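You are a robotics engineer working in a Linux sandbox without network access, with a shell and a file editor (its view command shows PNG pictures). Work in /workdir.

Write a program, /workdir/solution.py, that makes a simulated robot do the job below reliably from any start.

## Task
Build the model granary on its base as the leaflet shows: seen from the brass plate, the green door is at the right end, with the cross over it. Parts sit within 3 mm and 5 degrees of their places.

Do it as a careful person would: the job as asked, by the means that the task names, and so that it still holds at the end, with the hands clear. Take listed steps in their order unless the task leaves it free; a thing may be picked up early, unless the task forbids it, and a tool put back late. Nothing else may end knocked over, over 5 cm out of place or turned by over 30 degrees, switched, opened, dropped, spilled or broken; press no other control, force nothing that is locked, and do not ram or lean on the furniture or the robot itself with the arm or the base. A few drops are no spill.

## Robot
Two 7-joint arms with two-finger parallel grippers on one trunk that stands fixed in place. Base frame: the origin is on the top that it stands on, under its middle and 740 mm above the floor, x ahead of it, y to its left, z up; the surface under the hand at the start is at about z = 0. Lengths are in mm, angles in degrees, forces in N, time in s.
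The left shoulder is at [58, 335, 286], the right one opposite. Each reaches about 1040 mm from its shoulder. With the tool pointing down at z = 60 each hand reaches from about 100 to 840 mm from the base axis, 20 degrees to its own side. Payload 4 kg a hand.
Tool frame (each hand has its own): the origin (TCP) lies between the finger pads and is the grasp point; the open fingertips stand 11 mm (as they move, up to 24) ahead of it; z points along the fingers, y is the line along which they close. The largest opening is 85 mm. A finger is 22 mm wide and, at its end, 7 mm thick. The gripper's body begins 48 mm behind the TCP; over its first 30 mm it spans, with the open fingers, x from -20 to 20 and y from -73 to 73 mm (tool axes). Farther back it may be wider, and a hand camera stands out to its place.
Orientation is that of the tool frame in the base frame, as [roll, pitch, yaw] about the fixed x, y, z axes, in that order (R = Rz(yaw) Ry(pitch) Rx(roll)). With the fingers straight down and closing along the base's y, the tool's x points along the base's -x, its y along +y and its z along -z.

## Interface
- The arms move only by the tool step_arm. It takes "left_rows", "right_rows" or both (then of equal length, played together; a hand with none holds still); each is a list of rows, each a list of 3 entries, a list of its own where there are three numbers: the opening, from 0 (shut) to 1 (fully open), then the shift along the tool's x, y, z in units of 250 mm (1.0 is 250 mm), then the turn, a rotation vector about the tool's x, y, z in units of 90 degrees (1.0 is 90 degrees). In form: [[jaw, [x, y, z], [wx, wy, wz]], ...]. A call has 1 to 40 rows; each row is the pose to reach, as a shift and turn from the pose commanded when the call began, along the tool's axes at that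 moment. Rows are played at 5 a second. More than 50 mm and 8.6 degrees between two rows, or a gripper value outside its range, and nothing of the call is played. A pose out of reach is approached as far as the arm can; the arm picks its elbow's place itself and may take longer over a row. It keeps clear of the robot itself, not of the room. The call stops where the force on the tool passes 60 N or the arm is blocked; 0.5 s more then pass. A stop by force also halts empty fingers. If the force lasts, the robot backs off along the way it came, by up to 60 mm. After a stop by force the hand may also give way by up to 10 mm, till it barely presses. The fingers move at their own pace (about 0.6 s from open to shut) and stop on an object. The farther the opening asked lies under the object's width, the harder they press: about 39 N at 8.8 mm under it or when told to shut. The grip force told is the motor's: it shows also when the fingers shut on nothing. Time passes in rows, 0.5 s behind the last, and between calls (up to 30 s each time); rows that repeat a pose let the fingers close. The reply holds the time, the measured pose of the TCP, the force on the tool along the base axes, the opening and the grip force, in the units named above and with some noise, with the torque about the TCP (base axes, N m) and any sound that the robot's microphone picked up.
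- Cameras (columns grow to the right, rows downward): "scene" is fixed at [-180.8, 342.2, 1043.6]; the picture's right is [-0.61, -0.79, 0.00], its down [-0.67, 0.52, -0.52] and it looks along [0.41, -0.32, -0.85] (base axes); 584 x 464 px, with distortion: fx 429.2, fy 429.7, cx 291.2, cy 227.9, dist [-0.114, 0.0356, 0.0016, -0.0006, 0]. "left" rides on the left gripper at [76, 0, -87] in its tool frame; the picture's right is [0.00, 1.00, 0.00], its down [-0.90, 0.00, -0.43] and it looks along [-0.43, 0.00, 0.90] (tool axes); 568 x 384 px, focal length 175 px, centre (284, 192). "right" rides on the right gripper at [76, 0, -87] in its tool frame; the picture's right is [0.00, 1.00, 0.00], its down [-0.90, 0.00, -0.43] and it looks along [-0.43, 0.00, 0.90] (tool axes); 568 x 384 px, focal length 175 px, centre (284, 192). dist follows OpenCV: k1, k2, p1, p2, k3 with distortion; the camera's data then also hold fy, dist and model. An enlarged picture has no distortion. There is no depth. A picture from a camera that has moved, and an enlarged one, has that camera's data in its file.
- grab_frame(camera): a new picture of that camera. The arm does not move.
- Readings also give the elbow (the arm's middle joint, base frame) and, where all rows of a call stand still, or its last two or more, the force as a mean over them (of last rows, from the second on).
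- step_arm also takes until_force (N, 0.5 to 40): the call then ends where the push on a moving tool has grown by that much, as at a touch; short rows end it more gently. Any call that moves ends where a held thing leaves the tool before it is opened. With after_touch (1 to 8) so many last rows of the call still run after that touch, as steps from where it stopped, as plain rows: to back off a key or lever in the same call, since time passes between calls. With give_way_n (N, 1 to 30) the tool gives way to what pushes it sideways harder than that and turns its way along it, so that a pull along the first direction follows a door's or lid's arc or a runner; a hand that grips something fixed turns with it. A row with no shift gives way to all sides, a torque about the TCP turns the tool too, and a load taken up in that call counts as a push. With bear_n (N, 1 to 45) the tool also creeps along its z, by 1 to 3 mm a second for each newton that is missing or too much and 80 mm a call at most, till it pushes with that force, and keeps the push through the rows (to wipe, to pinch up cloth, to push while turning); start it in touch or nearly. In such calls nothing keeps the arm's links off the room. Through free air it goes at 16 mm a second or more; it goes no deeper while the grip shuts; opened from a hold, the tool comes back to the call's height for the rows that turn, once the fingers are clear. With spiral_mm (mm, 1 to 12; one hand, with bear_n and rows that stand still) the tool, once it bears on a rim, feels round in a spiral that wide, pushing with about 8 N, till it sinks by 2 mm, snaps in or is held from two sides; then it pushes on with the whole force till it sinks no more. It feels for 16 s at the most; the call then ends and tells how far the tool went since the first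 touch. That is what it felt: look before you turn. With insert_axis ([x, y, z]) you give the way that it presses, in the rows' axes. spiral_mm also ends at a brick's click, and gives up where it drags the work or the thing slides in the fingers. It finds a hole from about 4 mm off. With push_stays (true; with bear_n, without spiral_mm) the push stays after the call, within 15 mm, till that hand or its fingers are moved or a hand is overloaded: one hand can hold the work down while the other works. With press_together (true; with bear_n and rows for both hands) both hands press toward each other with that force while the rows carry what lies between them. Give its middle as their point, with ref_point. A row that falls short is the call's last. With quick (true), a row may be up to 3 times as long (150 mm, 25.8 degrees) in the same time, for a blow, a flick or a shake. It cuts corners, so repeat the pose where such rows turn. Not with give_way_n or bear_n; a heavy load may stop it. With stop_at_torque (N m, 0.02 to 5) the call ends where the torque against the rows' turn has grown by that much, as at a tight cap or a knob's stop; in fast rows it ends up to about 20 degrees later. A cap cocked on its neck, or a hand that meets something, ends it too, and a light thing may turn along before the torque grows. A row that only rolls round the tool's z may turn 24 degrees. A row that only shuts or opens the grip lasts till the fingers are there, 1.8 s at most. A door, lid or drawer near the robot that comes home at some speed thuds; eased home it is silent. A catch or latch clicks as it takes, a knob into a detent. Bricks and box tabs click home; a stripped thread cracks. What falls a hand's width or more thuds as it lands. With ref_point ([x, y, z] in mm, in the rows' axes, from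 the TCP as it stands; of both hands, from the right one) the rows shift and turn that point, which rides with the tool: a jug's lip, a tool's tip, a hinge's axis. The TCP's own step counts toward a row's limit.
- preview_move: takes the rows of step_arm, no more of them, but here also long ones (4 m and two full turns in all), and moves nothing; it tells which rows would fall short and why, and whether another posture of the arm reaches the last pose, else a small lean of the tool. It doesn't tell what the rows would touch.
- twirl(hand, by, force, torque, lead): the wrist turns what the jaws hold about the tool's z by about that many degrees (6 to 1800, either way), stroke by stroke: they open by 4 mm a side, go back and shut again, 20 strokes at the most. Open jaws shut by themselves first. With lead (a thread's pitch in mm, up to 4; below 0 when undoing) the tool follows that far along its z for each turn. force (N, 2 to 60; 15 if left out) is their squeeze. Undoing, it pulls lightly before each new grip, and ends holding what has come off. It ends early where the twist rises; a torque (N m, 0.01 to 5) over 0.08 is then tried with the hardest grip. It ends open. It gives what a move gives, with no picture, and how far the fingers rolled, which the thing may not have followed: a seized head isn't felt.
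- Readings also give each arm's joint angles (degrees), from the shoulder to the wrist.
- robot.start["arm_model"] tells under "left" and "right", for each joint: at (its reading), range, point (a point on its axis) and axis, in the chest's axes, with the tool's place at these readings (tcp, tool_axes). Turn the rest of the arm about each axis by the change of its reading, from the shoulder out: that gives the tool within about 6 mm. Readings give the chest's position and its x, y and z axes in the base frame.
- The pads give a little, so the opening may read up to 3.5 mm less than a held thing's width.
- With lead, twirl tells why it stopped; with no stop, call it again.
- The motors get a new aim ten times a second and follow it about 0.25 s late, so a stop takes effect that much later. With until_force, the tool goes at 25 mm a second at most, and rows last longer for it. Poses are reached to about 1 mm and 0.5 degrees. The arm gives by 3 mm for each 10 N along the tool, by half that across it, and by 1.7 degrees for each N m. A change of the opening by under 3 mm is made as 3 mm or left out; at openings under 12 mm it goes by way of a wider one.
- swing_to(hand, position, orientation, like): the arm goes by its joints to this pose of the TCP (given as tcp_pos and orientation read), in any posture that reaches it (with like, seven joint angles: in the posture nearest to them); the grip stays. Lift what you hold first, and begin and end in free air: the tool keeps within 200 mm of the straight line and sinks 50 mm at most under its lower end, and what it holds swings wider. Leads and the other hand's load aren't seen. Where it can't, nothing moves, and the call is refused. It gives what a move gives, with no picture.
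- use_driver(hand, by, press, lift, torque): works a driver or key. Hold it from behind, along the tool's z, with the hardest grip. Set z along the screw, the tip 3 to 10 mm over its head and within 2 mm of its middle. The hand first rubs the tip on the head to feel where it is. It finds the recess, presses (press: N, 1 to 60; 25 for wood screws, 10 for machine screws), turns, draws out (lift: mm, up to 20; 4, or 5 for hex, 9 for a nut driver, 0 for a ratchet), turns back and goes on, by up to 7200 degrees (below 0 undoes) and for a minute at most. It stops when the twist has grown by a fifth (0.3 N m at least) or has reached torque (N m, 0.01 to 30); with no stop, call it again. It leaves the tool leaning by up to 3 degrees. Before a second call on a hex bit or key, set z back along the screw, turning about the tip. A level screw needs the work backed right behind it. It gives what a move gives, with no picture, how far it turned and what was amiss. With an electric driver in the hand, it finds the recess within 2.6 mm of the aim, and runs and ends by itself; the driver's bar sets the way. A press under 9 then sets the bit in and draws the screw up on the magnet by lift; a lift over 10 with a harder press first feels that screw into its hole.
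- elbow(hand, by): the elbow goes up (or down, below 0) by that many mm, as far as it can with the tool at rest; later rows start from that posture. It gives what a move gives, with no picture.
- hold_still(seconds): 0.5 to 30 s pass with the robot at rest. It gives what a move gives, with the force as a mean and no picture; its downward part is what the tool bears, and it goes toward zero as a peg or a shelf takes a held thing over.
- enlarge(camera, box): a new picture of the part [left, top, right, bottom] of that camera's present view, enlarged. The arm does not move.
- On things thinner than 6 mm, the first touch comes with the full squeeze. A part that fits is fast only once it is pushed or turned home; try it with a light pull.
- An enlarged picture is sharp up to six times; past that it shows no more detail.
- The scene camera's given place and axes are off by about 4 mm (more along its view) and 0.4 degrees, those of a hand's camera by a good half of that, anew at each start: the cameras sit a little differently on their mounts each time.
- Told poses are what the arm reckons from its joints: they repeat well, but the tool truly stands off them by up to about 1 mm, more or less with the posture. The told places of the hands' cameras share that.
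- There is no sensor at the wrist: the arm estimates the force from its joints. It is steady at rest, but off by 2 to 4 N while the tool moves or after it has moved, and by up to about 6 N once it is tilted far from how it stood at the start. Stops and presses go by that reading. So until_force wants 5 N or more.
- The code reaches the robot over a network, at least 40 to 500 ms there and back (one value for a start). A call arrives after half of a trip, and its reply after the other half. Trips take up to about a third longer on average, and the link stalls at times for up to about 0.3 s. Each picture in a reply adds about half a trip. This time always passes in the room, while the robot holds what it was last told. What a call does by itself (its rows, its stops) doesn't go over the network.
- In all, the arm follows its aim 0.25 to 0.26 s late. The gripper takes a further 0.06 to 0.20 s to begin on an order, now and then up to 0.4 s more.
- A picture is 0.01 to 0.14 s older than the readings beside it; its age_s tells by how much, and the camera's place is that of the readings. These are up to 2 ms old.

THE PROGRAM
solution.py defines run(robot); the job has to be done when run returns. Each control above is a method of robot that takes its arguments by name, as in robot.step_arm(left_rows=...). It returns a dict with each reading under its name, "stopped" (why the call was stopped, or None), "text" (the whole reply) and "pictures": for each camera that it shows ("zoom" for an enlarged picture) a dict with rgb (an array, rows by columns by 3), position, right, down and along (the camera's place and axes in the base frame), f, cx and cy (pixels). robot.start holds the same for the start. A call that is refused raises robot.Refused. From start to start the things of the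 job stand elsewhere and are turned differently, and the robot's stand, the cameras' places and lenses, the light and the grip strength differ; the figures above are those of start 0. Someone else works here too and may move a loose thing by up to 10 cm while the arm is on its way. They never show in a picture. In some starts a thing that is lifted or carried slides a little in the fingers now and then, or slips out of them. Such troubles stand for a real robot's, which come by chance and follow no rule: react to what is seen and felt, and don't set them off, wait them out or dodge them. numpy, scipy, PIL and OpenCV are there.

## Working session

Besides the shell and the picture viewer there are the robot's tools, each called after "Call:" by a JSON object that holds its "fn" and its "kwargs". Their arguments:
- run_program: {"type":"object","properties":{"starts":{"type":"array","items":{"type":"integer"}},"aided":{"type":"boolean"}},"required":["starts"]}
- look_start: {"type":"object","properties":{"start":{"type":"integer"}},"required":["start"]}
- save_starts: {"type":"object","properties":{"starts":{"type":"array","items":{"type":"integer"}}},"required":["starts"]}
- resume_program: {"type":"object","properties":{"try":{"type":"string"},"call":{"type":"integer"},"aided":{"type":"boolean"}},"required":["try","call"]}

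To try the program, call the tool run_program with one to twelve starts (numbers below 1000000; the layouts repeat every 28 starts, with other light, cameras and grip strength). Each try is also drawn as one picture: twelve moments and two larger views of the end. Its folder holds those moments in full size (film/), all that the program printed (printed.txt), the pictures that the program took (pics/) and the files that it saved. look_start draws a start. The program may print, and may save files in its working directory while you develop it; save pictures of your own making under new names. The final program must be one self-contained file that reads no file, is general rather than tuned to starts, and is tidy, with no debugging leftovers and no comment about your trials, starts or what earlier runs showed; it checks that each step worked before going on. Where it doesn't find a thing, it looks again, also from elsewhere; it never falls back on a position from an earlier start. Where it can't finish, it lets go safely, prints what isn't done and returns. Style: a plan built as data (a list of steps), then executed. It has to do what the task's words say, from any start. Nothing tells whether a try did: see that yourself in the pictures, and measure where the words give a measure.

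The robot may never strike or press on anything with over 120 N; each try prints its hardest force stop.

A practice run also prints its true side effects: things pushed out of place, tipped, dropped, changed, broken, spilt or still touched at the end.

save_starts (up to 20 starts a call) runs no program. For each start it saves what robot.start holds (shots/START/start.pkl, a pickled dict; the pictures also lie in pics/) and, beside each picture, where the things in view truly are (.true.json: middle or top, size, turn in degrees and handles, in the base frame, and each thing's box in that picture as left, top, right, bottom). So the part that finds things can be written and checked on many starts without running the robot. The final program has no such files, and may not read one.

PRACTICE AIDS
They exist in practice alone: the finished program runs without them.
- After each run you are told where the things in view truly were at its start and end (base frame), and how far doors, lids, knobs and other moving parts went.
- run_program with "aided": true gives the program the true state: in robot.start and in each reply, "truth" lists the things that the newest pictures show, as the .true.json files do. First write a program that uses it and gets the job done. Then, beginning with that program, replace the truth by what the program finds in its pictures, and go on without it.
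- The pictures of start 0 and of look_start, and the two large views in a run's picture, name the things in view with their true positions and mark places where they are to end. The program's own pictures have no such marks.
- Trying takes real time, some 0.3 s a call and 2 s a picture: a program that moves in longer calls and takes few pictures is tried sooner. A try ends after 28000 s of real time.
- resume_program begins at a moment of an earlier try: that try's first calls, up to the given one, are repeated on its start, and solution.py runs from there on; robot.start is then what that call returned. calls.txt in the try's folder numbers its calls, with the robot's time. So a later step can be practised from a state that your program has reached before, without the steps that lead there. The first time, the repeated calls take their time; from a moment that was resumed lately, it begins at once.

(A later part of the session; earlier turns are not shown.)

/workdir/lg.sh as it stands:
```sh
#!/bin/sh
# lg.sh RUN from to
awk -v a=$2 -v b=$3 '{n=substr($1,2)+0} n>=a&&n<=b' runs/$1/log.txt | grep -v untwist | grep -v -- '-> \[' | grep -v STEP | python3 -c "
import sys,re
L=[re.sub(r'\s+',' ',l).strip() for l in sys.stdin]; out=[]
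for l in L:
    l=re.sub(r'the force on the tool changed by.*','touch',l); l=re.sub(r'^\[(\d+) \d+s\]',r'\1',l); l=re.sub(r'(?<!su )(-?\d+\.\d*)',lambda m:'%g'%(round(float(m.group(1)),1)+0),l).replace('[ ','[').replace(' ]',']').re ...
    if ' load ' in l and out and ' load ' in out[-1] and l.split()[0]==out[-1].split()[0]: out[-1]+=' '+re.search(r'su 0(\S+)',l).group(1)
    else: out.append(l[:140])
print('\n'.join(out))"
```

```bash
cd /workdir; cat src/k_build.py
```

```text
# ---------------------------------------------------------------- handling parts

PLAIN_SIGHT = 0.4
TOUCH = 7.0


def surroundings(body, margin):
    """The corners of a box round a body."""
    corners = body.shape.corners
    return carry(body.pose, box(*zip(corners.min(0) - margin, corners.max(0) + margin)))


def nearest_alike(kind, pose, other):
    """Of the turns of a pose that look alike, the one nearest to another pose."""
    return min(pose @ kind.symmetries, key=lambda alike: apart(alike, other)[1])


def slid(start, end):
    """The pose reached by sliding on a level top from one pose toward another."""
    return nudge(start, offset(start, end) * [1, 1, 0, 0, 0, 1])


class Hands:
    """Measures, takes, passes and sets down parts, each time by sight and then by feel."""

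    def __init__(self, cell):
        self.cell = cell

    def measure(self, thing, views, wide, fine, *guesses):
        """Correct a thing's pose from the views, beginning where it was and at any other guesses."""
        arms = self.cell.arms
        others = self.cell.bodies(thing, *(arm.load for arm in arms)) + [body for arm in arms if arm.waits for body in arm.bodies()]
        fits = [fit(Body(thing.shape, pose), views, others, freedom(wide), freedom(fine)) for pose in (thing.pose, *guesses)]
        found = max(fits, key=lambda one: one.support)
        if found.support < PLAIN_SIGHT or found.count < 12:
            raise Lost(thing)
        self.cell.relocate(thing, found.pose)

    def sight_whole(self, arm):
        """Fit the held part in one picture: it may well have slid down, but it seldom turns."""
        body = Body(arm.load.shape, arm.pose @ arm.held)
        slide = np.r_[unit(UP - arm.pose[2, 1] * arm.pose[:3, 1]), 0.0, 0.0, 0.0]
        view = arm.photograph(np.vstack([surroundings(body, 6.0) - drop * slide[:3] for drop in (0.0, 8.0)]))
        view.screens = view.screens[:2]
        sliding = (np.column_stack([7 * slide, freedom((2.5, 0.7, 1, 0, 0, 0), arm.pose)]),
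                   np.column_stack([2 * slide, freedom((0.5, 0.5, 0.3, 0.5, 0.15, 0.5), arm.pose)]))
        turning = freedom((2, 0.5, 2, 1, 3, 1), arm.pose)
        found = fit(body, [view], [], *sliding)
        for drop, wide, fine, lead in ((10, *sliding, 0.06), (20, *sliding, 0.1), (0, freedom((3, 1, 3, 2, 6, 2), arm.pose), turning, 0.2),
                                       (4, freedom((9, 1.5, 9, 3, 20, 3), arm.pose), turning, 0.2)):
            other = fit(Body(body.shape, nudge(body.pose, -drop * slide)), [view], [], wide, fine)
            if other.support > found.support + (lead if found.support >= PLAIN_SIGHT else lead / 2):
                found = other
        return found, view

    def sight_edge(self, arm):
        """Fit a wall that is held edge-on in close-ups, where its breadth and its end tell whether it has slid, tipped or both."""
        pose, whole = arm.pose @ arm.held, arm.view_from(arm.pose)
        points = np.vstack([edge_points(Body(WALL.shape, pose), whole, [], 2.0)[0], carry(arm.pose, oblong(22, 6, 24))])
        rows = whole.project(points)[:, 1]
        halves = np.array_split(points[np.argsort(rows)[:np.sum(rows < 235)]], 2)
        views = [arm.photograph(np.vstack([half + 8.0 * UP, half - 12.0 * UP]), margin=6.0) for half in halves]
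        for view in views:
            view.screens = view.screens[:2]

        def fitted(start, wide, fine):
            pads = carry(arm.pose, 14.0 * UP) - start[:3, 3]
            return fit(Body(WALL_EDGE, start), views, [], freedom(wide, start, pads), freedom(fine, start, pads))

        slid_down = fitted(pose, (0.7, 0.7, 10, 0, 0, 0), (0.7, 0.5, 6, 0.2, 0.1, 0.5))
        tipped = fitted(pose, (0.7, 0.7, 0, 0, 12, 0), (0.7, 0.5, 0.2, 0.2, 6, 0.5))
        found = tipped if tipped.support > slid_down.support + 0.005 else slid_down
        both = fitted(found.pose, (0.7, 0.7, 3, 0, 3, 0), (0.7, 0.5, 10, 0.2, 10, 0.5))
        return both if both.support > found.support + 0.04 else found, views[0]

    def measure_load(self, arm):
        """Correct how the held part sits in the fingers; returns a picture of it."""
        part = arm.load
        found, view = (self.sight_edge if part.kind is WALL and arm.width < 10.0 else self.sight_whole)(arm)
        if found.support < PLAIN_SIGHT:
            part.unwanted = True
            raise Trouble(f"the {part.kind.name} does not sit in the fingers as it should")
        arm.held, part.pose = inverse(arm.pose) @ found.pose, found.pose
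        return view

    def tell_tenon(self, arm, view):
        """The pinnacle looks the same from four sides but for its tenon: see which way that stands out against the table."""
        part = arm.load
        masks = [view.silhouette([Body(part.shape, part.pose @ turn(z=yaw))]) for yaw in (0.0, 90.0)]
        votes = [(50.0 - paints(view)[..., 0])[ndimage.binary_erosion(one & ~other)].sum() for one, other in (masks, masks[::-1])]
        if votes[1] > votes[0]:
            arm.held = arm.held @ turn(z=90.0)
            part.pose = arm.pose @ arm.held

    def vantage(self, arm, hover, things, region):
        """A pose beside the hover from which the camera sees most of the things' edges within a region."""
        obstacles, best = self.cell.obstacles(arm), (0.0, hover)
        low, high = region.min(0), region.max(0)
        distances = (50.0, 130.0) if (high - low).max() > 200.0 else (50.0,)
        for distance, heading, lift in itertools.product(distances, range(0, 360, 45), (15.0, 50.0)):
            pose = shift(*carry(turn(z=heading), [distance, 0.0, lift])) @ hover
            view, seen = arm.view_from(pose), 0.0
            for thing in things:
                points, stretch = edge_points(thing.body, view, self.cell.bodies(thing, arm.load), 5.0)
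                inside = ((points > low) & (points < high)).all(1)
                seen += np.sqrt((np.linalg.norm(stretch, axis=1) / np.linalg.norm(points - view.eye, axis=1))[inside].sum())
            seen /= np.sqrt(1.0 + arm.postures([pose])[0][0])
            if seen > best[0] and self.cell.room(arm, pose, view.screens, obstacles, 14.0) >= 14.0:
                best = seen, pose
        return best[1]

    def approach(self, arm, tool, way, things, region):
        """Go to the start of a way to a pose by a second point of view; returns the pictures of a region from both."""
        hover, views = shift(*way) @ tool, []
        self.cell.give_way(arm)
        if self.cell.follow_route(arm, self.vantage(arm, hover, things, region), [hover, tool]):
            views.append(arm.photograph(region))
        self.cell.travel(arm, hover, tool)
        return views + [arm.photograph(region)]

    def two_views(self, arm, things, region):
        """Pictures of a region from where the hand is, and from beside there."""
        views = [arm.photograph(region)]
        if self.cell.follow_route(arm, self.vantage(arm, arm.aim, things, region), []):
            views.append(arm.photograph(region))
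        return views

    def descend(self, arm, tool, step, vias=()):
        """Go to a pose by feel, straight or by way of others; returns how far short of it a touch ended the move."""
        path = [pose for leg in itertools.pairwise([arm.aim, *vias, tool]) for pose in between(*leg, step)]
        return apart(arm.pose, tool)[0] if arm.follow(path, until_force=TOUCH) else 0.0

    def take_hold(self, thing, hold):
        """Measure a thing and shut the fingers on it."""
        arm = hold.arm
        depth = engagement(thing.body, hold.tool, hold.grasp.width, hold.exit)
        arm.set_jaw(hold.grasp.width + GAP)
        views = self.approach(arm, hold.tool, (max(depth, 0.0) + HOVER) * hold.exit, [thing], surroundings(thing.body, 18.0))
        if plumb(thing.pose):
            self.measure(thing, views, (5, 5, 2, 0, 0, 15 if thing.kind.small else 3), (3, 3, 1.5, 0, 0, 5))
        else:
            self.measure(thing, views, (5, 5, 3, *[10 if thing.kind.small else 4] * 3), (3, 3, 1.5, 5, 5, 5))
        thing.pose = nearest_alike(thing.kind, thing.pose, hold.site.pose)
        self.shut_on(thing, hold)

    def shut_on(self, thing, hold):
        """Bring the open fingers round a thing by feel, shut them, and see by the opening that they have it."""
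        arm, width, tool = hold.arm, hold.grasp.width, thing.pose @ inverse(hold.site.pose) @ hold.tool
        depth = engagement(thing.body, tool, width, hold.exit)
        hover = shift(*(depth + HOVER) * hold.exit) @ tool
        arm.home_in(shift(*(depth + 6.0) * hold.exit) @ tool, 15.0)
        if self.descend(arm, tool, 5.0) > 2.0:
            arm.move(hover, 15.0)
            arm.shunned.append(tool)
            raise Lost(thing, "is not clear for the fingers")
        missed = offset(np.eye(4), inverse(tool) @ arm.pose)[:3] * [1, 0, 1]
        arm.set_jaw(width - 10.0)
        if abs(arm.width - width) > 4.0:
            arm.set_jaw(max(width, arm.width) + GAP)
            arm.move(hover, 15.0)
            raise Lost(thing)
        arm.load, arm.grasp = thing, hold.grasp
        arm.held = inverse(tool @ shift(*missed)) @ thing.pose

    def release(self, arm, thing, exit_=UP):
        """Let go, and draw the fingers clear."""
        arm.load = None
        arm.set_jaw(arm.grasp.width + GAP)
        arm.move(shift(*(engagement(thing.body, arm.aim, arm.width, exit_) + HOVER) * exit_) @ arm.aim, 12.0)

    def pick(self, part, hold):
        arm = hold.arm
        self.take_hold(part, hold)
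        part.carrier = None
        arm.move(shift(z=max(hold.site.rise, 8.0)) @ arm.aim, 4.0)
        arm.move(shift(*(HOVER if hold.exit is UP else 2 * HOVER) * hold.exit) @ arm.aim, 12.0)
        view = self.measure_load(arm)
        if part.kind is PINNACLE:
            self.tell_tenon(arm, view)

    def hand_over(self, part, giver, taker):
        """Hold the part out, and let go once the other hand has it."""
        self.cell.travel(giver.arm, giver.tool)
        part.pose, giver.arm.waits = giver.site.pose, True
        try:
            self.take_hold(part, taker)
            self.release(giver.arm, part, giver.exit)
        finally:
            giver.arm.waits = False
        self.measure_load(taker.arm)

    def set_down(self, part, hold):
        """Lower the held part on to the table."""
        arm = hold.arm
        self.cell.travel(arm, shift(*HOVER * (hold.exit + 0.3 * UP)) @ hold.tool, hold.tool)
        with contextlib.suppress(Trouble):
            self.measure_load(arm)
        target = nearest_alike(part.kind, hold.site.pose, part.pose)
        if not self.descend(arm, shift(z=6.0) @ target @ inverse(arm.held), 4.0):
            self.descend(arm, shift(z=-1.0) @ target @ inverse(arm.held), 1.2)
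        self.release(arm, part, hold.exit)
        part.pose, part.unwanted = target, False

    def goes_in(self, arm, target, height, step, vias=()):
        """Lower the held part by feel to a height over its place; tells whether it got there, or nearly."""
        part = arm.load
        if self.descend(arm, shift(z=height) @ target @ inverse(arm.held), step, vias) or height > 0.0:
            with contextlib.suppress(Trouble):
                self.measure_load(arm)
        error = offset(shift(z=height) @ target, part.pose)
        return error[2] < 6.0 and np.linalg.norm(error[3:5]) < 3.5

    def insert(self, arm, site, vias):
        """Lower the held part into its place and let go; after two refusals, a small one may feel round for its hole."""
        part = arm.load
        self.measure_load(arm)
        target = nearest_alike(part.kind, site.pose, part.pose)
        first, *vias = (shift(*site.pose[:3, :3] @ via) @ target @ inverse(arm.held) for via in vias or [(site.rise + 3.0) * UP])
        arm.home_in(first)
        entered = self.goes_in(arm, target, max(site.rise - 14.0, -0.3), 1.2, vias)
        if not entered and part.refusals >= 2 and part.kind.small:
            arm.follow([arm.aim] * 2, bear_n=8.0, spiral_mm=2.5, insert_axis=(-UP @ arm.aim[:3, :3]).tolist())
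            entered = self.goes_in(arm, slid(target, part.pose), -0.3, 1.2)
        elif entered and site.rise > 14.0:
            entered = self.goes_in(arm, target, -0.3, 2.5)
        if not entered:
            arm.move(shift(z=site.rise + HOVER + target[2, 3] - part.pose[2, 3]) @ arm.aim, 8.0)
            part.refusals += 1
            part.unwanted |= part.refusals % 4 == 0
            if part.kind is PINNACLE and part.refusals % 2 == 0:
                arm.held = arm.held @ turn(z=90.0)
            raise Trouble(f"the {part.kind.name} does not go in")
        part.unwanted = False
        self.release(arm, part)

    def slide(self, rack, leg):
        """Slide a rack a little way over the table."""
        arm = leg.pick.arm
        self.take_hold(rack, leg.pick)
        arm.load, rack.shifted = None, True
        move = offset(arm.aim, shift(z=0.5) @ slid(rack.pose, leg.put.site.pose) @ inverse(arm.held))
        arm.follow([nudge(arm.aim, move * share) for share in np.linspace(0.0, 1.0, 20)], until_force=20.0)
        self.cell.relocate(rack, slid(rack.pose, arm.pose @ arm.held))
        self.release(arm, rack, leg.put.exit)
        self.measure(rack, self.two_views(arm, [rack], surroundings(rack.body, 20.0)), (12, 12, 0, 0, 0, 8), (3, 3, 0, 0, 0, 3))

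    def put_aside(self, part, added=()):
        """Set the held part on the open table, clear also of some added bodies."""
        leg = Planner(self.cell, part, added=added).aside()
        if leg is None:
            raise Trouble(f"there is no place for the {part.kind.name}")
        self.set_down(part, leg.put)

    def withdraw(self):
        """Put down whatever a hand still holds, and take both hands clear."""
        for arm in sorted(self.cell.arms, key=lambda arm: arm.load is None):
            with contextlib.suppress(Trouble):
                if arm.load:
                    self.put_aside(arm.load)
            with contextlib.suppress(Trouble):
                if arm.load:
                    self.descend(arm, shift(z=-lowest(arm.load.body)) @ arm.aim, 4.0)
                    self.release(arm, arm.load)
            with contextlib.suppress(Trouble):
                self.cell.park(arm)
```

```bash
cd /workdir; cat src/l_run.py src/j_steps.py
```

```text
# ---------------------------------------------------------------- carrying out the plan

MOVES, TROUBLES = 40, 8


class Builder:
    """Does the steps move by move, and tries again where one fails."""

    def __init__(self, robot):
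        self.cell = Cell(robot)
        self.hands = Hands(self.cell)
        self.done, self.built = 0, {}

    def work(self):
        actions = {Survey: self.survey, MakeRoom: self.make_room, Put: self.put, Centre: self.centre}
        moves, troubles, lost = Counter(), Counter(), None
        while self.done < len(PLAN):
            step = PLAN[self.done]
            moves[step.name] += 1
            if moves[step.name] > MOVES or troubles[step.name] >= TROUBLES:
                raise Trouble(f"no way is left for {step.name}")
            try:
                if lost:
                    thing, lost = lost, None
                    self.recover(thing)
                if actions[type(step)](step):
                    self.done += 1
                    for arm in self.cell.arms:
                        arm.shunned.clear()
            except Trouble as trouble:
                print(f"{step.name}: {trouble}")
                troubles[step.name] += 1
                lost = getattr(trouble, "thing", None)

    def recover(self, thing):
        """Find a thing again after it slipped or was moved, and go back to any step that has come undone."""
        for arm in self.cell.arms:
            if not (arm.load or self.cell.at_rest(arm)):
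                arm.set_jaw(arm.width + GAP)
                arm.move(shift(z=40.0) @ arm.aim, 12.0)
        if thing not in self.held():
            self.cell.search(thing)
        for name, part in list(self.built.items()):
            true = self.built["base"].pose @ part.place
            if np.greater(apart(nearest_alike(part.kind, part.pose, true), true), (6.0, 10.0)).any():
                self.undo(name)

    def undo(self, name):
        part = self.built.pop(name)
        part.place = part.carrier = None
        self.done = min(self.done, [step.name for step in PLAN].index(name))

    def held(self):
        return [arm.load for arm in self.cell.arms if arm.load]

    def loose(self):
        """The parts that are neither built in nor lost."""
        return [part for kind in dict.fromkeys(step.kind for step in PUTS) for part in self.cell.of_kind(kind) if part.place is None]

    def frame(self, things):
        """The base's pose as some built things tell it."""
        planned, seen = (np.vstack([carry(getattr(thing, key), thing.shape.corners) for thing in things]) for key in ("place", "pose"))
        spreads = [(points - points.mean(0)) @ [1, 1j, 0] for points in (planned, seen)]
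        return shift(*seen.mean(0)) @ turn(z=np.angle(np.vdot(*spreads), deg=True)) @ shift(*-planned.mean(0))

    def site(self, step):
        """Where a step's part belongs, going by the parts that guide it."""
        return Site(self.frame([self.built[name] for name in step.on]) @ step.place, step.rise)

    def survey(self, _):
        by_arm = self.cell.first_survey()
        self.cell.take_stock(by_arm)
        self.cell.orient(sum(by_arm.values(), []))
        self.built["base"], = self.cell.of_kind(BASE)
        for thing in [thing for thing in self.cell.things if thing.lost][:1]:
            with contextlib.suppress(Trouble):
                self.cell.search(thing)
        self.cell.tried.clear()
        return True

    def make_room(self, _):
        """Shift one thing that the parts built ahead of it would put out of easy reach; tells whether none is left."""
        for kind, count in {step.kind: k for k, step in enumerate(PUTS)}.items():
            ahead = [Body(step.kind.shape, self.built["base"].pose @ step.place) for step in PUTS[:count]]
            gone = [part for part in self.loose() if part.kind in [step.kind for step in PUTS[:count + 1]]]
            for part in self.cell.of_kind(kind):
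                now, later = Planner(self.cell, part.carrier or part), Planner(self.cell, part, gone, ahead)
                if part in self.held():
                    part.shifted = True
                    return self.hands.put_aside(part, ahead)
                if self.held() or now.thing.shifted:
                    continue
                if part.carrier:
                    leg = now.shunt(ahead)
                    if leg:
                        return self.hands.slide(part.carrier, leg)
                elif later.effort(now.start) > now.effort(now.start) + 2.5 and (leg := now.aside()):
                    return self.hands.pick(part, leg.pick)
        return True

    def put(self, step):
        """Make one move toward a step, first clearing away what lies on the base; tells whether its part is in."""
        base = self.built["base"]
        if base.lost:
            raise Lost(base)
        if step.name in self.built:
            return True
        site = self.site(step)
        loose = sorted(self.loose(), key=lambda part: apart(part.pose, site.pose)[0])
        strays = [part for part in loose if clearance(carry(part.pose, part.shape.corners) * [1, 1, 0] + 10 * UP, [base.body], 0.0) < -4.0]
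        urgent = self.held() or [part for part in loose if part.unwanted] or strays
        parts = urgent or [part for part in loose if part.kind is step.kind]
        if not parts:
            raise Lost(next(thing for thing in self.cell.things if thing.kind is step.kind and thing.lost), "has not been found")
        for onward, part in itertools.product((True, False), parts):
            planner = Planner(self.cell, part)
            leg = part.kind is step.kind and not part.unwanted and planner.way(site) if onward else planner.aside()
            if not leg:
                continue
            if part not in self.held():
                return self.hands.pick(part, leg.pick)
            if leg.taker:
                return self.hands.hand_over(part, leg.put, leg.taker)
            return self.seat(part, leg.put, step) if leg.put.site is site else self.hands.set_down(part, leg.put)
        return self.clear_way(parts[0])

    def clear_way(self, part):
        """Choose what must go for the fingers to get at a part: a loose neighbour, or else what was built last."""
        skin = carry(part.pose, part.shape.skin(5.0))
        neighbours = sorted((other for other in self.loose() if other is not part), key=lambda other: clearance(skin, [other.body], 200.0))
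        built = list(self.built.values())[1:]
        for gone in ([], neighbours[:1], neighbours[:2], neighbours[:3], neighbours[:3] + built):
            planner = Planner(self.cell, part, gone)
            if planner.holds(planner.start):
                break
        else:
            gone = []
        if not gone:
            raise Trouble(f"the {part.kind.name} cannot be moved")
        gone[-1].unwanted = True
        if gone[-1] in built:
            self.undo(list(self.built)[-1])

    def seat(self, part, hold, step):
        """Measure a step's guides, put its part in, and see that it sits in its place."""
        arm, guides = hold.arm, [self.built[name] for name in step.on]
        region = surroundings(Body(part.shape, hold.site.pose), 28.0)
        if not part.kind.small:
            region = np.vstack([region] + [surroundings(guide.body, 5.0) for guide in guides])
        views = self.hands.approach(arm, hold.tool, (step.rise + HOVER) * UP, guides, region)
        for guide in guides:
            self.hands.measure(guide, views, (5, 5, 3, 0, 0, 2), (3, 3, 2, 0, 0, 1))
        site = self.site(step)
        self.hands.insert(arm, site, step.vias)
        views = self.hands.two_views(arm, [part], surroundings(part.body, 15.0))
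        self.hands.measure(part, views, (3, 3, 3, 3, 3, 3), (2, 2, 1, 1, 1, 2), site.pose)
        part.pose = nearest_alike(part.kind, part.pose, site.pose)
        error = offset(site.pose, part.pose)
        if np.linalg.norm(error[:2]) > 4.0 or abs(error[2]) > 3.0 or np.linalg.norm(error[3:5]) > 4.0:
            raise Trouble(f"the {part.kind.name} sits askew")
        part.place, part.carrier = step.place, self.built["base"]
        self.built[step.name] = part
        return True

    def centre(self, step):
        """Take up the play of a built part: shift it, with what stands on it, until it is true over the base."""
        base, group = self.built["base"], [self.built[name] for name in step.group]
        part = group[0]
        region = np.vstack([surroundings(thing.body, 5.0) for thing in (base, *group)])
        for _ in range(3):
            leg = Planner(self.cell, part).leg(Site(part.pose, 0.0), Site(part.pose, 0.0))
            if leg is None:
                print(f"{step.name}: not done, as the fingers cannot get at it")
                break
            arm = leg.pick.arm
            arm.set_jaw(leg.pick.grasp.width + GAP)
            views = self.hands.approach(arm, leg.pick.tool, 90.0 * leg.pick.exit, [part, base], region)
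            for thing in (base, part):
                self.hands.measure(thing, views, (4, 4, 2, 0, 0, 1), (2, 2, 1, 0, 0, 0.7))
            true = base.pose @ part.place
            if np.linalg.norm(carry(part.pose - true, part.shape.corners)[:, :2], axis=1).max() < step.within:
                break
            self.hands.shut_on(part, leg.pick)
            move = slid(part.pose, true) @ inverse(part.pose)
            arm.load = None
            arm.move(move @ arm.aim, 0.8, until_force=10.0)
            for thing in group:
                thing.pose = move @ thing.pose
            self.hands.release(arm, part, leg.pick.exit)
        return True


def run(robot):
    builder = Builder(robot)
    try:
        builder.work()
    except (Trouble, robot.Refused) as trouble:
        print(f"Stopped: {trouble}.  Not done: {', '.join(step.name for step in PLAN[builder.done:])}.")
    else:
        print("The granary is built.")
    builder.hands.withdraw()
# ---------------------------------------------------------------- the plan

# Find everything on the table.
Survey = namedtuple("Survey", "name")

# Bring nearer whatever would be hard to get at when its turn comes.
MakeRoom = namedtuple("MakeRoom", "name")

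# Bring a part of some kind to its place in the base's frame.  It slides down into that over the last `rise`
# millimetres, guided by the parts of the steps that are named under `on`, and is led in by way of any `vias`.
Put = namedtuple("Put", "name kind place rise on vias", defaults=[()])

# Shift the first of a group of built parts, and the others with it, unless it is `within` so much of its place.
Centre = namedtuple("Centre", "name group within")

# A groove's inner lip is the higher one: a wall passes well outside it, and leans on it to pass the outer lip.
PAST_LIPS = [(0, -1.9, 76.5), (0, -1.9, 72.3), (0, 0.8, 67.7), (0, 0.8, 63.0)]

PLAN = [
    Survey("looking over the table"),
    MakeRoom("making room"),
    *(Put(f"pillar {k}", PILLAR, shift(x, y, 12.0), 10.0, ["base"]) for k, (x, y) in enumerate(SOCKETS, 1)),
    *(Put(f"capstone {k}", CAPSTONE, shift(x, y, 68.0), 21.0, [f"pillar {k}"]) for k, (x, y) in enumerate(SOCKETS, 1)),
    Put("floor", FLOOR, shift(z=79.0), 10.0, ["base"]),
    Put("door gable", DOOR_GABLE, shift(ENDS[0], 0, 91.0), 10.0, ["floor"]),
    Put("plain gable", PLAIN_GABLE, shift(ENDS[1], 0, 91.0) @ turn(z=180), 10.0, ["floor"]),
    Put("front wall", WALL, shift(0, -37.8, 91.0), 73.5, ["door gable", "plain gable"], PAST_LIPS),
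    Put("back wall", WALL, shift(0, 37.8, 91.0) @ turn(z=180), 73.5, ["door gable", "plain gable"], PAST_LIPS),
    Centre("centring the floor", ["floor", "door gable", "plain gable", "front wall", "back wall"], 1.4),
    Put("roof", ROOF, shift(z=150.0), 36.0, ["door gable", "plain gable"]),
    Put("cross", CROSS, shift(ENDS[0], 0, 197.0), 10.0, ["roof"]),
    Put("pinnacle", PINNACLE, shift(ENDS[1], 0, 197.0), 10.0, ["roof"]),
    Centre("centring the roof", ["roof", "cross", "pinnacle"], 1.9),
]
PUTS = [step for step in PLAN if isinstance(step, Put)]
```

```bash
cd /workdir; cat src/d_fit.py; cat devlog.py; cat sf.py; cat inj.py e10.py
```

```text
# ---------------------------------------------------------------- pictures and fitting shapes to them

class View:
    """A picture with its camera's pose (x right, y down, z ahead) and whatever of the robot is in the way."""

    def __init__(self, picture, mount=np.eye(4), screens=()):
        self.rgb, self.focus = picture["rgb"], picture["f"]
        self.centre = np.array([picture["cx"], picture["cy"]]) - 0.5
        self.size = np.array(self.rgb.shape[1::-1])
        self.lens = np.array([[self.focus, 0.0, self.centre[0]], [0.0, self.focus, self.centre[1]], [0.0, 0.0, 1.0]])
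        if "dist" in picture:
            self.rgb = cv2.undistort(self.rgb, self.lens, np.array(picture["dist"]))
        self.told = shift(*picture["position"])
        self.told[:3, :3] = Rotation.from_matrix(np.column_stack([picture[key] for key in ("right", "down", "along")])).as_matrix()
        self.remount(mount)
        self.screens = list(screens)
        self.tint = self.paints = self._smooth = None

    def remount(self, mount):
        self.pose = self.told @ mount
        self.eye = self.pose[:3, 3]

    def project(self, points):
        local = (points - self.eye) @ self.pose[:3, :3]
        return self.centre + self.focus * local[..., :2] / np.maximum(local[..., 2:], 1e-3)

    def shows(self, pixels, margin=0):
        return ((pixels >= margin) & (pixels <= self.size - 1 - margin)).all(-1)

    def ahead(self, ends):
        """Those parts of some edges that lie well ahead of the camera."""
        depth = (ends - self.eye) @ self.pose[:3, 2] - 20.0
        ends, depth = ends[depth.max(1) > 0], depth[depth.max(1) > 0]
        behind = np.minimum(depth, 0.0) / np.minimum(depth - depth[:, ::-1], -1e-9)
        return ends + behind[..., None] * (ends[:, ::-1] - ends)

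    def silhouette(self, bodies):
        """The pixels that the bodies cover."""
        mask = np.zeros(self.size[::-1], np.uint8)
        for shape, pose in bodies:
            middle = (carry(pose, shape.centre) - self.eye) @ self.pose[:3, :3]
            slack = shape.radius * np.hypot(self.focus, self.size.max() + np.abs(self.centre).max())
            if np.any(np.abs(self.focus * middle[:2] + (self.centre - self.size / 2) * middle[2]) > self.size / 2 * middle[2] + slack):
                continue
            for solid in shape.solids:
                pixels = self.project(self.ahead(carry(pose, solid.edges[:, :2]))).reshape(-1, 2)
                if len(pixels):
                    cv2.fillConvexPoly(mask, cv2.convexHull(np.round(pixels * 4).astype(np.int32)), 1, shift=2)
        return mask > 0

    def colours(self, pixels):
        if self._smooth is None:
            self._smooth = cv2.GaussianBlur(self.rgb.astype(np.uint16) * 256, (0, 0), 0.7)
        flat = pixels.reshape(len(pixels), -1, 2).astype(np.float32)
        found = cv2.remap(self._smooth, flat, None, cv2.INTER_LINEAR, borderMode=cv2.BORDER_REPLICATE)
        return found.reshape(pixels.shape[:-1] + (3,)) / np.float32(256.0)


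Trace = namedtuple("Trace", "points pixels normals levers contrast scale")
Fit = namedtuple("Fit", "pose support count")


def edge_points(body, view, others, pitch):
    """Points on those edges of a body that the view shows, and the stretch of edge that each stands for."""
    shape, pose = body
    ends, normals = carry(pose, shape.edges[:, :2]), shape.edges[:, 2:] @ pose[:3, :3].T
    facing = np.einsum("ekj,ej->ek", normals, unit(view.eye - ends.mean(1)))
    sharp = np.einsum("ej,ej->e", normals[:, 0], normals[:, 1])
    sharp = (sharp < 0.8) | (sharp > 0.99999)
    ends = view.ahead(ends[(facing.max(1) > 0.08) & sharp | (facing.max(1) > 0) & (facing.min(1) <= 0) & ~sharp])
    lengths = np.linalg.norm(np.diff(view.project(ends), axis=1)[:, 0], axis=1)
    counts = np.where(lengths > 1.0, np.clip(np.round(lengths / pitch), 1, 300), 0).astype(int)
    edge = np.repeat(np.arange(len(ends)), counts)
    stretch = (ends[edge, 1] - ends[edge, 0]) / counts[edge, None]
    points = ends[edge, 0] + stretch * (np.arange(len(edge)) - (np.cumsum(counts) - counts)[edge] + 0.5)[:, None]
    keep = view.shows(view.project(points), 3)
    keep[keep] = ~hidden(view.eye, points[keep], [body, *others, *view.screens])
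    return points[keep], stretch[keep]


def trace(body, view, others, reach, pitch):
    """The contrast across a body's edges, out to reach pixels, and how a move of the body shifts each edge."""
    points, stretch = edge_points(body, view, others, pitch)
    if not len(points):
        return None
    pixels = view.project(points)
    along = view.project(points + stretch / 2) - view.project(points - stretch / 2)
    normals = unit(along) @ np.array([[0.0, 1.0], [-1.0, 0.0]])
    across = np.arange(-reach - 1, reach + 2)[:, None, None] * normals[:, None, None]
    strips = pixels[:, None, None] + across + np.linspace(-0.4, 0.4, 5)[:, None] * along[:, None, None]
    profile = view.colours(strips).mean(2)
    contrast = np.linalg.norm(profile[:, 2:] - profile[:, :-2], axis=2) / (0.02 * profile[:, 1:-1].mean(2) + 2.0)
    pull = np.stack([((view.project(points + 0.01 * axis) - pixels) * normals).sum(1) / 0.01 for axis in np.eye(3)], 1)
    levers = np.hstack([pull, np.radians(np.cross(points - body.pose[:3, 3], pull))])
    return Trace(points, pixels, normals, levers, contrast, np.linalg.norm(pull, axis=1))


def traces(body, views, others, reach, pitch=7.0):
    found = [one for one in (trace(body, view, others, reach, pitch) for view in views) if one]
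    return Trace(*map(np.concatenate, zip(*found))) if found else None


def edginess(contrast):
    """From 0 for grain to 1 for a plain edge."""
    return contrast ** 2 / (contrast ** 2 + 9.0)


def nearest_edges(found):
    """For each point, the offset in pixels of the edge that suits it best, and how plain that edge is."""
    contrast = found.contrast
    reach = contrast.shape[1] // 2
    before, middle, after = contrast[:, :-2], contrast[:, 1:-1], contrast[:, 2:]
    offsets = np.arange(1 - reach, reach)
    merit = np.where((middle >= before) & (middle > after), edginess(middle), 0.0)
    rows, best = np.arange(len(merit)), (merit * np.exp(-(offsets / reach) ** 2 * 1.5)).argmax(1)
    before, middle, after = before[rows, best], middle[rows, best], after[rows, best]
    fraction = np.clip((after - before) / np.maximum(2 * (2 * middle - before - after), 1e-6), -0.5, 0.5)
    return offsets[best] + fraction, merit[rows, best]


def search(body, views, others, axes):
    """The best pose within the moves spanned by the columns of axes, by random trials on a blurred edge score."""
    dice = np.random.default_rng(0)
    pose = body.pose
    for share in (1.0, 0.35):
        probe = traces(Body(body.shape, pose), views, others, 1, 14.0)
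        if probe is None:
            break
        reach = int(np.clip(np.percentile(np.abs(probe.levers @ axes).sum(1), 80) * share, 4, 90))
        found = traces(Body(body.shape, pose), views, others, reach, max(7.0, len(probe.points) / 25.0))
        merit = edginess(found.contrast)
        merit = merit * (found.contrast >= ndimage.maximum_filter1d(found.contrast, 3, axis=1))
        merit = ndimage.maximum_filter1d(merit, 1 + 2 * (reach // 20), axis=1)
        merit = np.pad(ndimage.gaussian_filter1d(merit, 0.6 + reach / 25, axis=1), ((0, 0), (1, 1)))
        levers = (found.levers @ axes).astype(np.float32)
        rows = np.arange(len(merit)) * merit.shape[1]
        trials = dice.uniform(-share, share, (4000, axes.shape[1]))
        trials[0] = 0.0
        for spread in (0.12, 0.05, 0.02, 0.0):
            places = np.clip(trials.astype(np.float32) @ levers.T + (reach + 1.5), 0, 2 * reach + 2).astype(int)
            scores = merit.ravel()[places + rows].mean(1) * (1.0 - 0.05 * (trials ** 2).mean(1))
            best = trials[np.argsort(-scores)[:20]]
            trials = np.vstack([best, best.repeat(40, 0) + dice.normal(0, spread * share, (800, axes.shape[1]))])
        pose = nudge(pose, axes @ best[0])
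    return pose


def solve(levers, offsets, merit, strayed, tolerance):
    """The step that takes up most of the offsets, heeding neither stray ones nor moves that they leave open."""
    step = np.zeros(len(strayed))
    for _ in range(6):
        weighted = levers.T * merit / (1.0 + ((offsets - levers @ step) / tolerance) ** 2) ** 2 / 4.0
        step = np.linalg.solve(weighted @ levers + np.eye(len(step)), weighted @ offsets - strayed)
    return step


def settle(body, views, others, axes, prior):
    """The pose that lays the body's edges on the nearest ones in the views, staying loosely near the prior."""
    pose, support, count = body.pose, 0.0, 0
    for reach in (6, 4, 3):
        found = traces(Body(body.shape, pose), views, others, reach)
        if found is None:
            return Fit(pose, 0.0, 0)
        offsets, merit = nearest_edges(found)
        levers = found.levers @ axes
        strayed = np.linalg.lstsq(axes, offset(prior, pose), rcond=None)[0]
        step = solve(levers, offsets, merit, strayed, reach / 4)
        pose = nudge(pose, axes @ step)
        support, count = np.mean(merit * np.exp(-((offsets - levers @ step) / 1.5) ** 2)), len(merit)
    return Fit(pose, support, count)


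def freedom(slack, frame=np.eye(4), pivot=np.zeros(3)):
    """Moves of the given sizes along a frame's axes, and about them at a pivot off the origin, as columns; a size of zero leaves one out."""
    moves = np.kron(np.eye(2), frame[:3, :3]) * slack
    moves[:3] += np.radians(np.cross(pivot, moves[3:].T).T)
    return moves[:, np.array(slack) > 0]


def fit(body, views, others, wide, fine):
    """Search for a body within the wide moves, then settle it with the fine ones."""
    pose = body.pose if wide is None else search(body, views, others, wide)
    return settle(Body(body.shape, pose), views, others, fine, body.pose)


def calibrate(views, bodies):
    """How one camera sits on its mount, from its views of bodies that stand on the table."""
    poses, mount = [body.pose for body in bodies], np.zeros(6)
    sliding = freedom((4.0, 4.0, 0.0, 0.0, 0.0, 2.0))
    slack = np.array([3.0, 3.0, 5.0, 0.3, 0.3, 0.3])
    for reach in (18, 14, 12, 10, 8, 6, 5, 4, 3, 3):
        for view in views:
            view.remount(nudge(np.eye(4), mount))
        placed = [Body(body.shape, pose) for body, pose in zip(bodies, poses)]
        levers, offsets, merits = [np.zeros((0, 6 + 3 * len(bodies)))], [[]], [[]]
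        for view, (k, body) in itertools.product(views, enumerate(placed)):
            found = trace(body, view, placed[:k] + placed[k + 1:], reach, 14.0)
            if found:
                pull, rows = found.levers[:, :3], np.zeros((len(found.points), levers[0].shape[1]))
                rows[:, :6] = -np.hstack([pull, np.radians(np.cross(found.points - view.eye, pull))]) @ freedom(slack, view.pose)
                rows[:, 6 + 3 * k:9 + 3 * k] = found.levers @ sliding
                for collected, values in zip((levers, offsets, merits), (rows, *nearest_edges(found))):
                    collected.append(values)
        strayed = np.concatenate([mount / slack, np.zeros(3 * len(bodies))])
        step = solve(*map(np.concatenate, (levers, offsets, merits)), strayed, reach / 4)
        mount = mount + step[:6] * slack
        poses = [nudge(pose, sliding @ move) for pose, move in zip(poses, step[6:].reshape(-1, 3))]
    return nudge(np.eye(4), mount)




# ---- dev only
import pickle, time, sys, os, traceback, base64, zlib
np.set_printoptions(precision=2, suppress=True, linewidth=200)
KINDS = {k.name: k for k in list(globals().values()) if isinstance(k, Kind)}
SHAPES = {id(k.shape): k.name for k in KINDS.values()}
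SHAPES[id(WALL_EDGE)] = 'wall'
ARMS, CALLS, NOW, SAVE, TRUTH = [], [0], [0.0], [True], []
_print, SUMMARY = print, []
def log(*a):
    with open('log.txt', 'a') as f: _print('[%d %.0fs]' % (CALLS[0], NOW[0]), *a, file=f)
def print(*a):
    log('PRINT', *a); SUMMARY.append('%d:' % CALLS[0] + ' '.join(map(str, a)).replace('the ', '')[:60])
class Spy:
    def __init__(s, r):
        s.r, s.start, s.Refused = r, r.start, r.Refused
    def __getattr__(s, n):
        def call(**k):
            CALLS[0] += 1
            rep = getattr(s.r, n)(**k)
            NOW[0] = rep.get('time', NOW[0])
            if rep.get('stopped') or 'sound' in rep.get('text', ''):
                log('  ', n, 'STOP', (rep.get('stopped') or '')[:110], [l for l in rep['text'].split('\n') if 'sound' in l])
            if k.get('bear_n'): log('   BEAR', {a: b for a, b in rep.items() if not a.startswith(('left_', 'right_', 'chest')) and a not in ('text', 'pictures', 'truth', 'time')})
            if n == 'preview_move' and any('short' in a for a in rep): log('   preview', rep['text'][:260].replace('\n', ' | '))
            with open('replies.txt', 'a') as f: _print('#%d' % CALLS[0], n, {a: (len(b) if a.endswith('rows') else b) for a, b in k.items()}, rep.get('text'), file=f)
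            s.last = rep
            for t in rep.get('truth') or ():
                if 'centre' in t: TRUTH.append((CALLS[0], t))
            return rep
        return call
def viewdict(v):
    return dict(jpg=cv2.imencode('.png', v.rgb)[1], pose=v.told, focus=v.focus, centre=v.centre, mount=inverse(v.told) @ v.pose, tint=v.tint, **getattr(v, 'extra', {}))
_enlarge = Arm.enlarge
def enlarge(self, box_):
    before = self.pose
    v = _enlarge(self, box_)
    v.extra = dict(hand=self.name, tool=self.pose, width=self.width, arms=[(a.pose, a.elbow, a.width) for a in ARMS], n=CALLS[0],
                   load=self.load and (self.load.kind.name, self.held), before=before)
    if SAVE[0]:
        os.makedirs('views', exist_ok=True); pickle.dump(viewdict(v), open('views/%04d.pkl' % CALLS[0], 'wb'))
    return v
Arm.enlarge = enlarge
_init = Arm.__init__
def init(self, *a):
    _init(self, *a); ARMS.append(self)
Arm.__init__ = init
FITS = []
_fit = fit
def fit(body, views, others, wide, fine):
    f = _fit(body, views, others, wide, fine)
    if len(views) <= 3 and sys._getframe(1).f_code.co_name not in ('recognise', 'review', 'hunt'):
        FITS.append(dict(kind=SHAPES.get(id(body.shape)), prior=body.pose, pose=f.pose, views=[v.extra['n'] for v in views], wide=wide, fine=fine, support=f.support,
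                         others=[(SHAPES[id(b.shape)], b.pose) for b in others if id(b.shape) in SHAPES], who=sys._getframe(1).f_code.co_name, screens=[len(v.screens) for v in views]))
        log('   fit#%d' % (len(FITS) - 1), FITS[-1]['who'], FITS[-1]['kind'], 'moved', offset(body.pose, f.pose), 'su %.2f n %d' % (f.support, f.count))
        pickle.dump(FITS, open('fits.pkl', 'wb'))
    return f
def wrap_method(cls, name, before=None, after=None):
    old = getattr(cls, name)
    def new(self, *a, **k):
        if before: before(self, *a, **k)
        r = old(self, *a, **k)
        if after: after(self, r, *a, **k)
        return r
    setattr(cls, name, new)
def tilt_of(p): return np.degrees(np.arccos(np.clip(-p[2, 2], -1, 1)))
wrap_method(Hands, 'take_hold', lambda s, part, h: log(' pick', part.kind.name, part.pose[:3, 3], h.arm.name, 'cost %.1f tilt %.0f width %.1f rise %.0f' % (h.cost, tilt_of(h.tool), h.grasp.width, h.site.rise), 'exit', h.exit))
wrap_method(Hands, 'set_down', lambda s, part, h: log(' set_down', part.kind.name, h.site.pose[:3, 3], 'up', h.site.pose[:3, 2], 'cost %.1f tilt %.0f' % (h.cost, tilt_of(h.tool))))
wrap_method(Hands, 'hand_over', lambda s, part, g, t: log(' hand_over', part.kind.name, g.arm.name, g.tool[:3, 3], g.tool[:3, 2], t.tool[:3, 2]))
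wrap_method(Hands, 'slide', lambda s, rack, leg: log(' slide', rack.kind.name, offset(rack.pose, leg.put.site.pose)), lambda s, r, rack, leg: log(' slid, left', offset(rack.pose, leg.put.site.pose)))
wrap_method(Builder, 'clear_way', None, lambda s, r, part: log(' clear_way', part.kind.name, [t.kind.name for t in s.cell.things if t.unwanted]))
wrap_method(Hands, 'descend', None, lambda s, r, arm, tool, step, *a: log('   descend short %.1f' % r, 'err', offset(tool, arm.pose), 'F', arm.force))
wrap_method(Arm, 'set_jaw', None, lambda s, r, w: log('   jaw %.1f -> %.1f %.0fN' % (w, s.width, s.squeeze), 'F', s.force) if s.squeeze > 5 else None)
wrap_method(Builder, 'seat', None, lambda s, r, part, hold, step: log(' placed', step.name, 'off', offset(s.site(step).pose, part.pose), 'in base', (inverse(s.built['base'].pose) @ part.pose)[:3, 3]))
wrap_method(Arm, 'home_in', None, lambda s, r, goal, *a: log('   home_in err', offset(goal, s.pose)))
wrap_method(Arm, 'watch_load', lambda s, stopped: log('   SLIP', s.load.kind.name, 'at', (s.pose @ s.held)[:3, 3], 'width %.1f' % s.width) if s.load and (s.width < s.grasp.width - 4 or 'left the tool' in (stopped or '')) else None)
wrap_method(Cell, 'search', lambda s, t: log(' search', t.kind.name, t.pose[:3, 3]), lambda s, r, t: log(' found', t.kind.name, t.pose[:3, 3], 'up', t.pose[:3, 2], 'lost', [t.kind.name for t in s.things if t.lost]))
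for m in ('put', 'make_room'): wrap_method(Builder, m, lambda s, step: (keep(s, step.name), log('STEP', step.name)))
wrap_method(Builder, 'recover', lambda s, thing: keep(s, 'recover'))
def snapshot(b):
    T = b.cell.things
    ix = lambda t: None if t is None else T.index(t)
    return dict(calls=CALLS[0], done=b.done, things=[(t.kind.name, t.pose, t.place, ix(t.carrier)) for t in T], lost=[t.lost for t in T], more=[{k: v for k, v in t.__dict__.items() if k not in ('kind', 'shape', 'carrier')} for t in T], built={n: ix(t) for n, t in b.built.items()},
                cell={k: getattr(b.cell, k) for k in ('corners', 'bounds')}, rests=[b.cell.rests[a] for a in b.cell.arms],
                arms=[dict({k: v for k, v in a.__dict__.items() if k not in ('robot', 'column', 'load', 'grasp')}, load=ix(a.load), grasp=a.grasp and tuple(a.grasp)) for a in b.cell.arms])
def restore(robot, start, S):
    robot.start = start
    b = Builder(robot); c = b.cell
    c.things = [Thing(KINDS[n], p) for n, p, _, _ in S['things']]
    for t, (_, _, place, k) in zip(c.things, S['things']): t.place, t.carrier = place, None if k is None else c.things[k]
    [setattr(t, 'lost', l) or setattr(t, 'sunk', 12.0 * bool(t.carrier)) for t, l in zip(c.things, S['lost'])]; [t.__dict__.update(d) for t, d in zip(c.things, S.get('more', ()))]; b.built = {n: c.things[k] for n, k in S['built'].items()}
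    c.__dict__.update(S['cell']); c.rests = dict(zip(c.arms, S['rests']))
    for a, d in zip(c.arms, S['arms']):
        a.__dict__.update(d); a.load = None if d['load'] is None else c.things[d['load']]; a.grasp = d['grasp'] and Grasp(*d['grasp'])
    CALLS[0] = S['calls']; b.done = S.get('done', next((k for k, st in enumerate(PLAN) if isinstance(st, Put) and st.name not in b.built), len(PLAN)))
    return b
def keep(b, name):
    if name == 'end': pickle.dump(TRUTH, open('truth.pkl', 'wb'))
    os.makedirs('states', exist_ok=True); pickle.dump(snapshot(b), open('states/%04d_%s.pkl' % (CALLS[0], name.replace(' ', '_')), 'wb'))
wrap_method(Builder, 'centre', lambda s, step: (keep(s, step.name), log('STEP', step.name)), lambda s, r, step: log(' centred', [offset(s.built['base'].pose @ s.built[n].place, s.built[n].pose) for n in step.group[:1]]))
wrap_method(Arm, 'untwist', lambda s: log('   untwist', s.name, s.joints.round()), lambda s, r: log('        ->', s.joints.round()))
from dev import *
import sys
a=[x for x in sys.argv[2:] if not x.startswith('-')]
run=sorted(glob.glob('runs/'+sys.argv[1]))[-1]
if '-v' in sys.argv: sheet([draw(runview(run,int(n)),[],gain=1.3) for n in a],min(len(a),2 if len(a)<5 else 3),sc=1 if len(a)<5 else .75)
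else: showfits(run,list(map(int,a)),2 if '-2' in sys.argv else 3,prior='-p' in sys.argv,sc=1 if '-2' in sys.argv else .75)

# ---- dev only: forced drops
import random, hashlib
CHANCE = dict(pillar=.1, capstone=.12, floor=.4, wall=.4, roof=.4, cross=.5, pinnacle=.5, **{'door gable': .4, 'plain gable': .4})
class Dropper:
    def __init__(s, r):
        s.r, s.start, s.Refused, s.left = r, r.start, r.Refused, {}
        s.dice = random.Random(hashlib.md5(r.start['pictures']['scene']['rgb'][::50, ::50].tobytes()).hexdigest()); s.done = set()
        def picked(h, r_, part, hold):
            s.left[hold.arm.name] = None
            if id(part) not in s.done and s.dice.random() < CHANCE[part.kind.name]: s.left[hold.arm.name] = s.dice.uniform(5, 420)
            s.done.add(id(part))
        wrap_method(Hands, 'pick', None, picked)
    def __getattr__(s, n): return getattr(s.r, n)
    def step_arm(s, **k):
        for arm in ARMS:
            rows = k.get(arm.name + '_rows')
            if rows and arm.load and s.left.get(arm.name) and len(k) == 1:
                way = np.cumsum(np.linalg.norm(np.diff([[0, 0, 0]] + [r[1] for r in rows], axis=0), axis=1)) * 250
                if way[-1] < s.left[arm.name]: s.left[arm.name] -= way[-1]; continue
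                n = int(np.searchsorted(way, s.left[arm.name])); s.left[arm.name] = None; wide = min(1, (arm.width + 7) / 85)
                rows = rows[:n + 2]; log('   FORCED DROP')
                s.r.step_arm(**{arm.name + '_rows': rows[:n] + [[wide, *r[1:]] for r in rows[n:] + rows[-1:]]}); CALLS[0] += 1
                rep = s.r.step_arm(**{arm.name + '_rows': [[rows[0][0], [0, 0, 0], [0, 0, 0]]]})
                if rep[arm.name + '_gripper_width'] < arm.width - 3: rep['stopped'] = 'the held thing left the tool'
                else: rep['stopped'] = 'caught again'
                return rep
        return s.r.step_arm(**k)
_plain = run
def run(robot): _plain(Dropper(robot))
_run = run
def run(robot):
    robot=Spy(robot); pickle.dump(robot.start,open('start.pkl','wb')); B=[]
    wrap_method(Builder,'survey',lambda b,s: B.append(b),lambda b,r,s: log('missing',[t.kind.name for t in b.cell.things if t.lost],[offset(np.eye(4),a.mount) for a in b.cell.arms]))
    try: _run(robot)
    except Exception: print('CRASH'); log(traceback.format_exc())
    keep(B[0],'end'); _print('built',len(B[0].built)-1,'t %.0f'%NOW[0],' | '.join(dict.fromkeys(s.replace('slipped out of fingers','slip') for s in SUMMARY))[-600:])
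```

```bash
cd /workdir; export OMP_NUM_THREADS=1; sed -i "s/.replace('measure_load','load')/.replace('sight_whole','load').replace('fitted','load')/" lg.sh; ./lg.sh 027_start10 575 600; python3 sf.py 027_start10 221 232 -2
```

```text
575 descend short 0 err [0 -0.3 0.3 0 -0.1 0.2] F [-0.6 -0.3 0.6]
576 jaw 15 -> 26.9 31N F [-0.7 0 0.3]
579 fit#216 load floor [-0.2 0 0.1 0 0 -0.1] su 0.87 n 195 .85 .02 .87 .86
586 fit#221 measure base [6 5.6 -2.1 0 0 0.2] su 0.91 n 41
587 fit#222 load floor [-0.1 0 -0.1 0 0 0] su 0.81 n 195 .79 .19 .81 .80
588 home_in err [-0.2 0.1 -0.2 0 0.3 -0.1]
589 step_arm STOP stopped in row 5 (right hand): touch
589 descend short 12.9 err [0.3 0.1 12.9 0.2 0 0.3] F [0.3 -0.3 -2.1]
590 fit#227 load floor [-0.4 -0.3 0.1 0 0.1 -0.1] su 0.83 n 195 .82 .17 .84 .83
591 PRINT floor: the floor does not go in
597 fit#232 measure base [5.7 5.5 -2 0 0 -0.2] su 0.84 n 41
598 fit#233 load floor [-0.1 0.1 0 0 0 0.1] su 0.81 n 195 .80 .17 .81 .81
599 home_in err [-0.2 -0.1 1.8 -0.3 0.1 0]
600 step_arm STOP stopped in row 4 (right hand): touch
600 descend short 15.2 err [-0.5 -0.3 15.2 -0.3 0.2 0] F [-0.5 0.9 -2.3]
```

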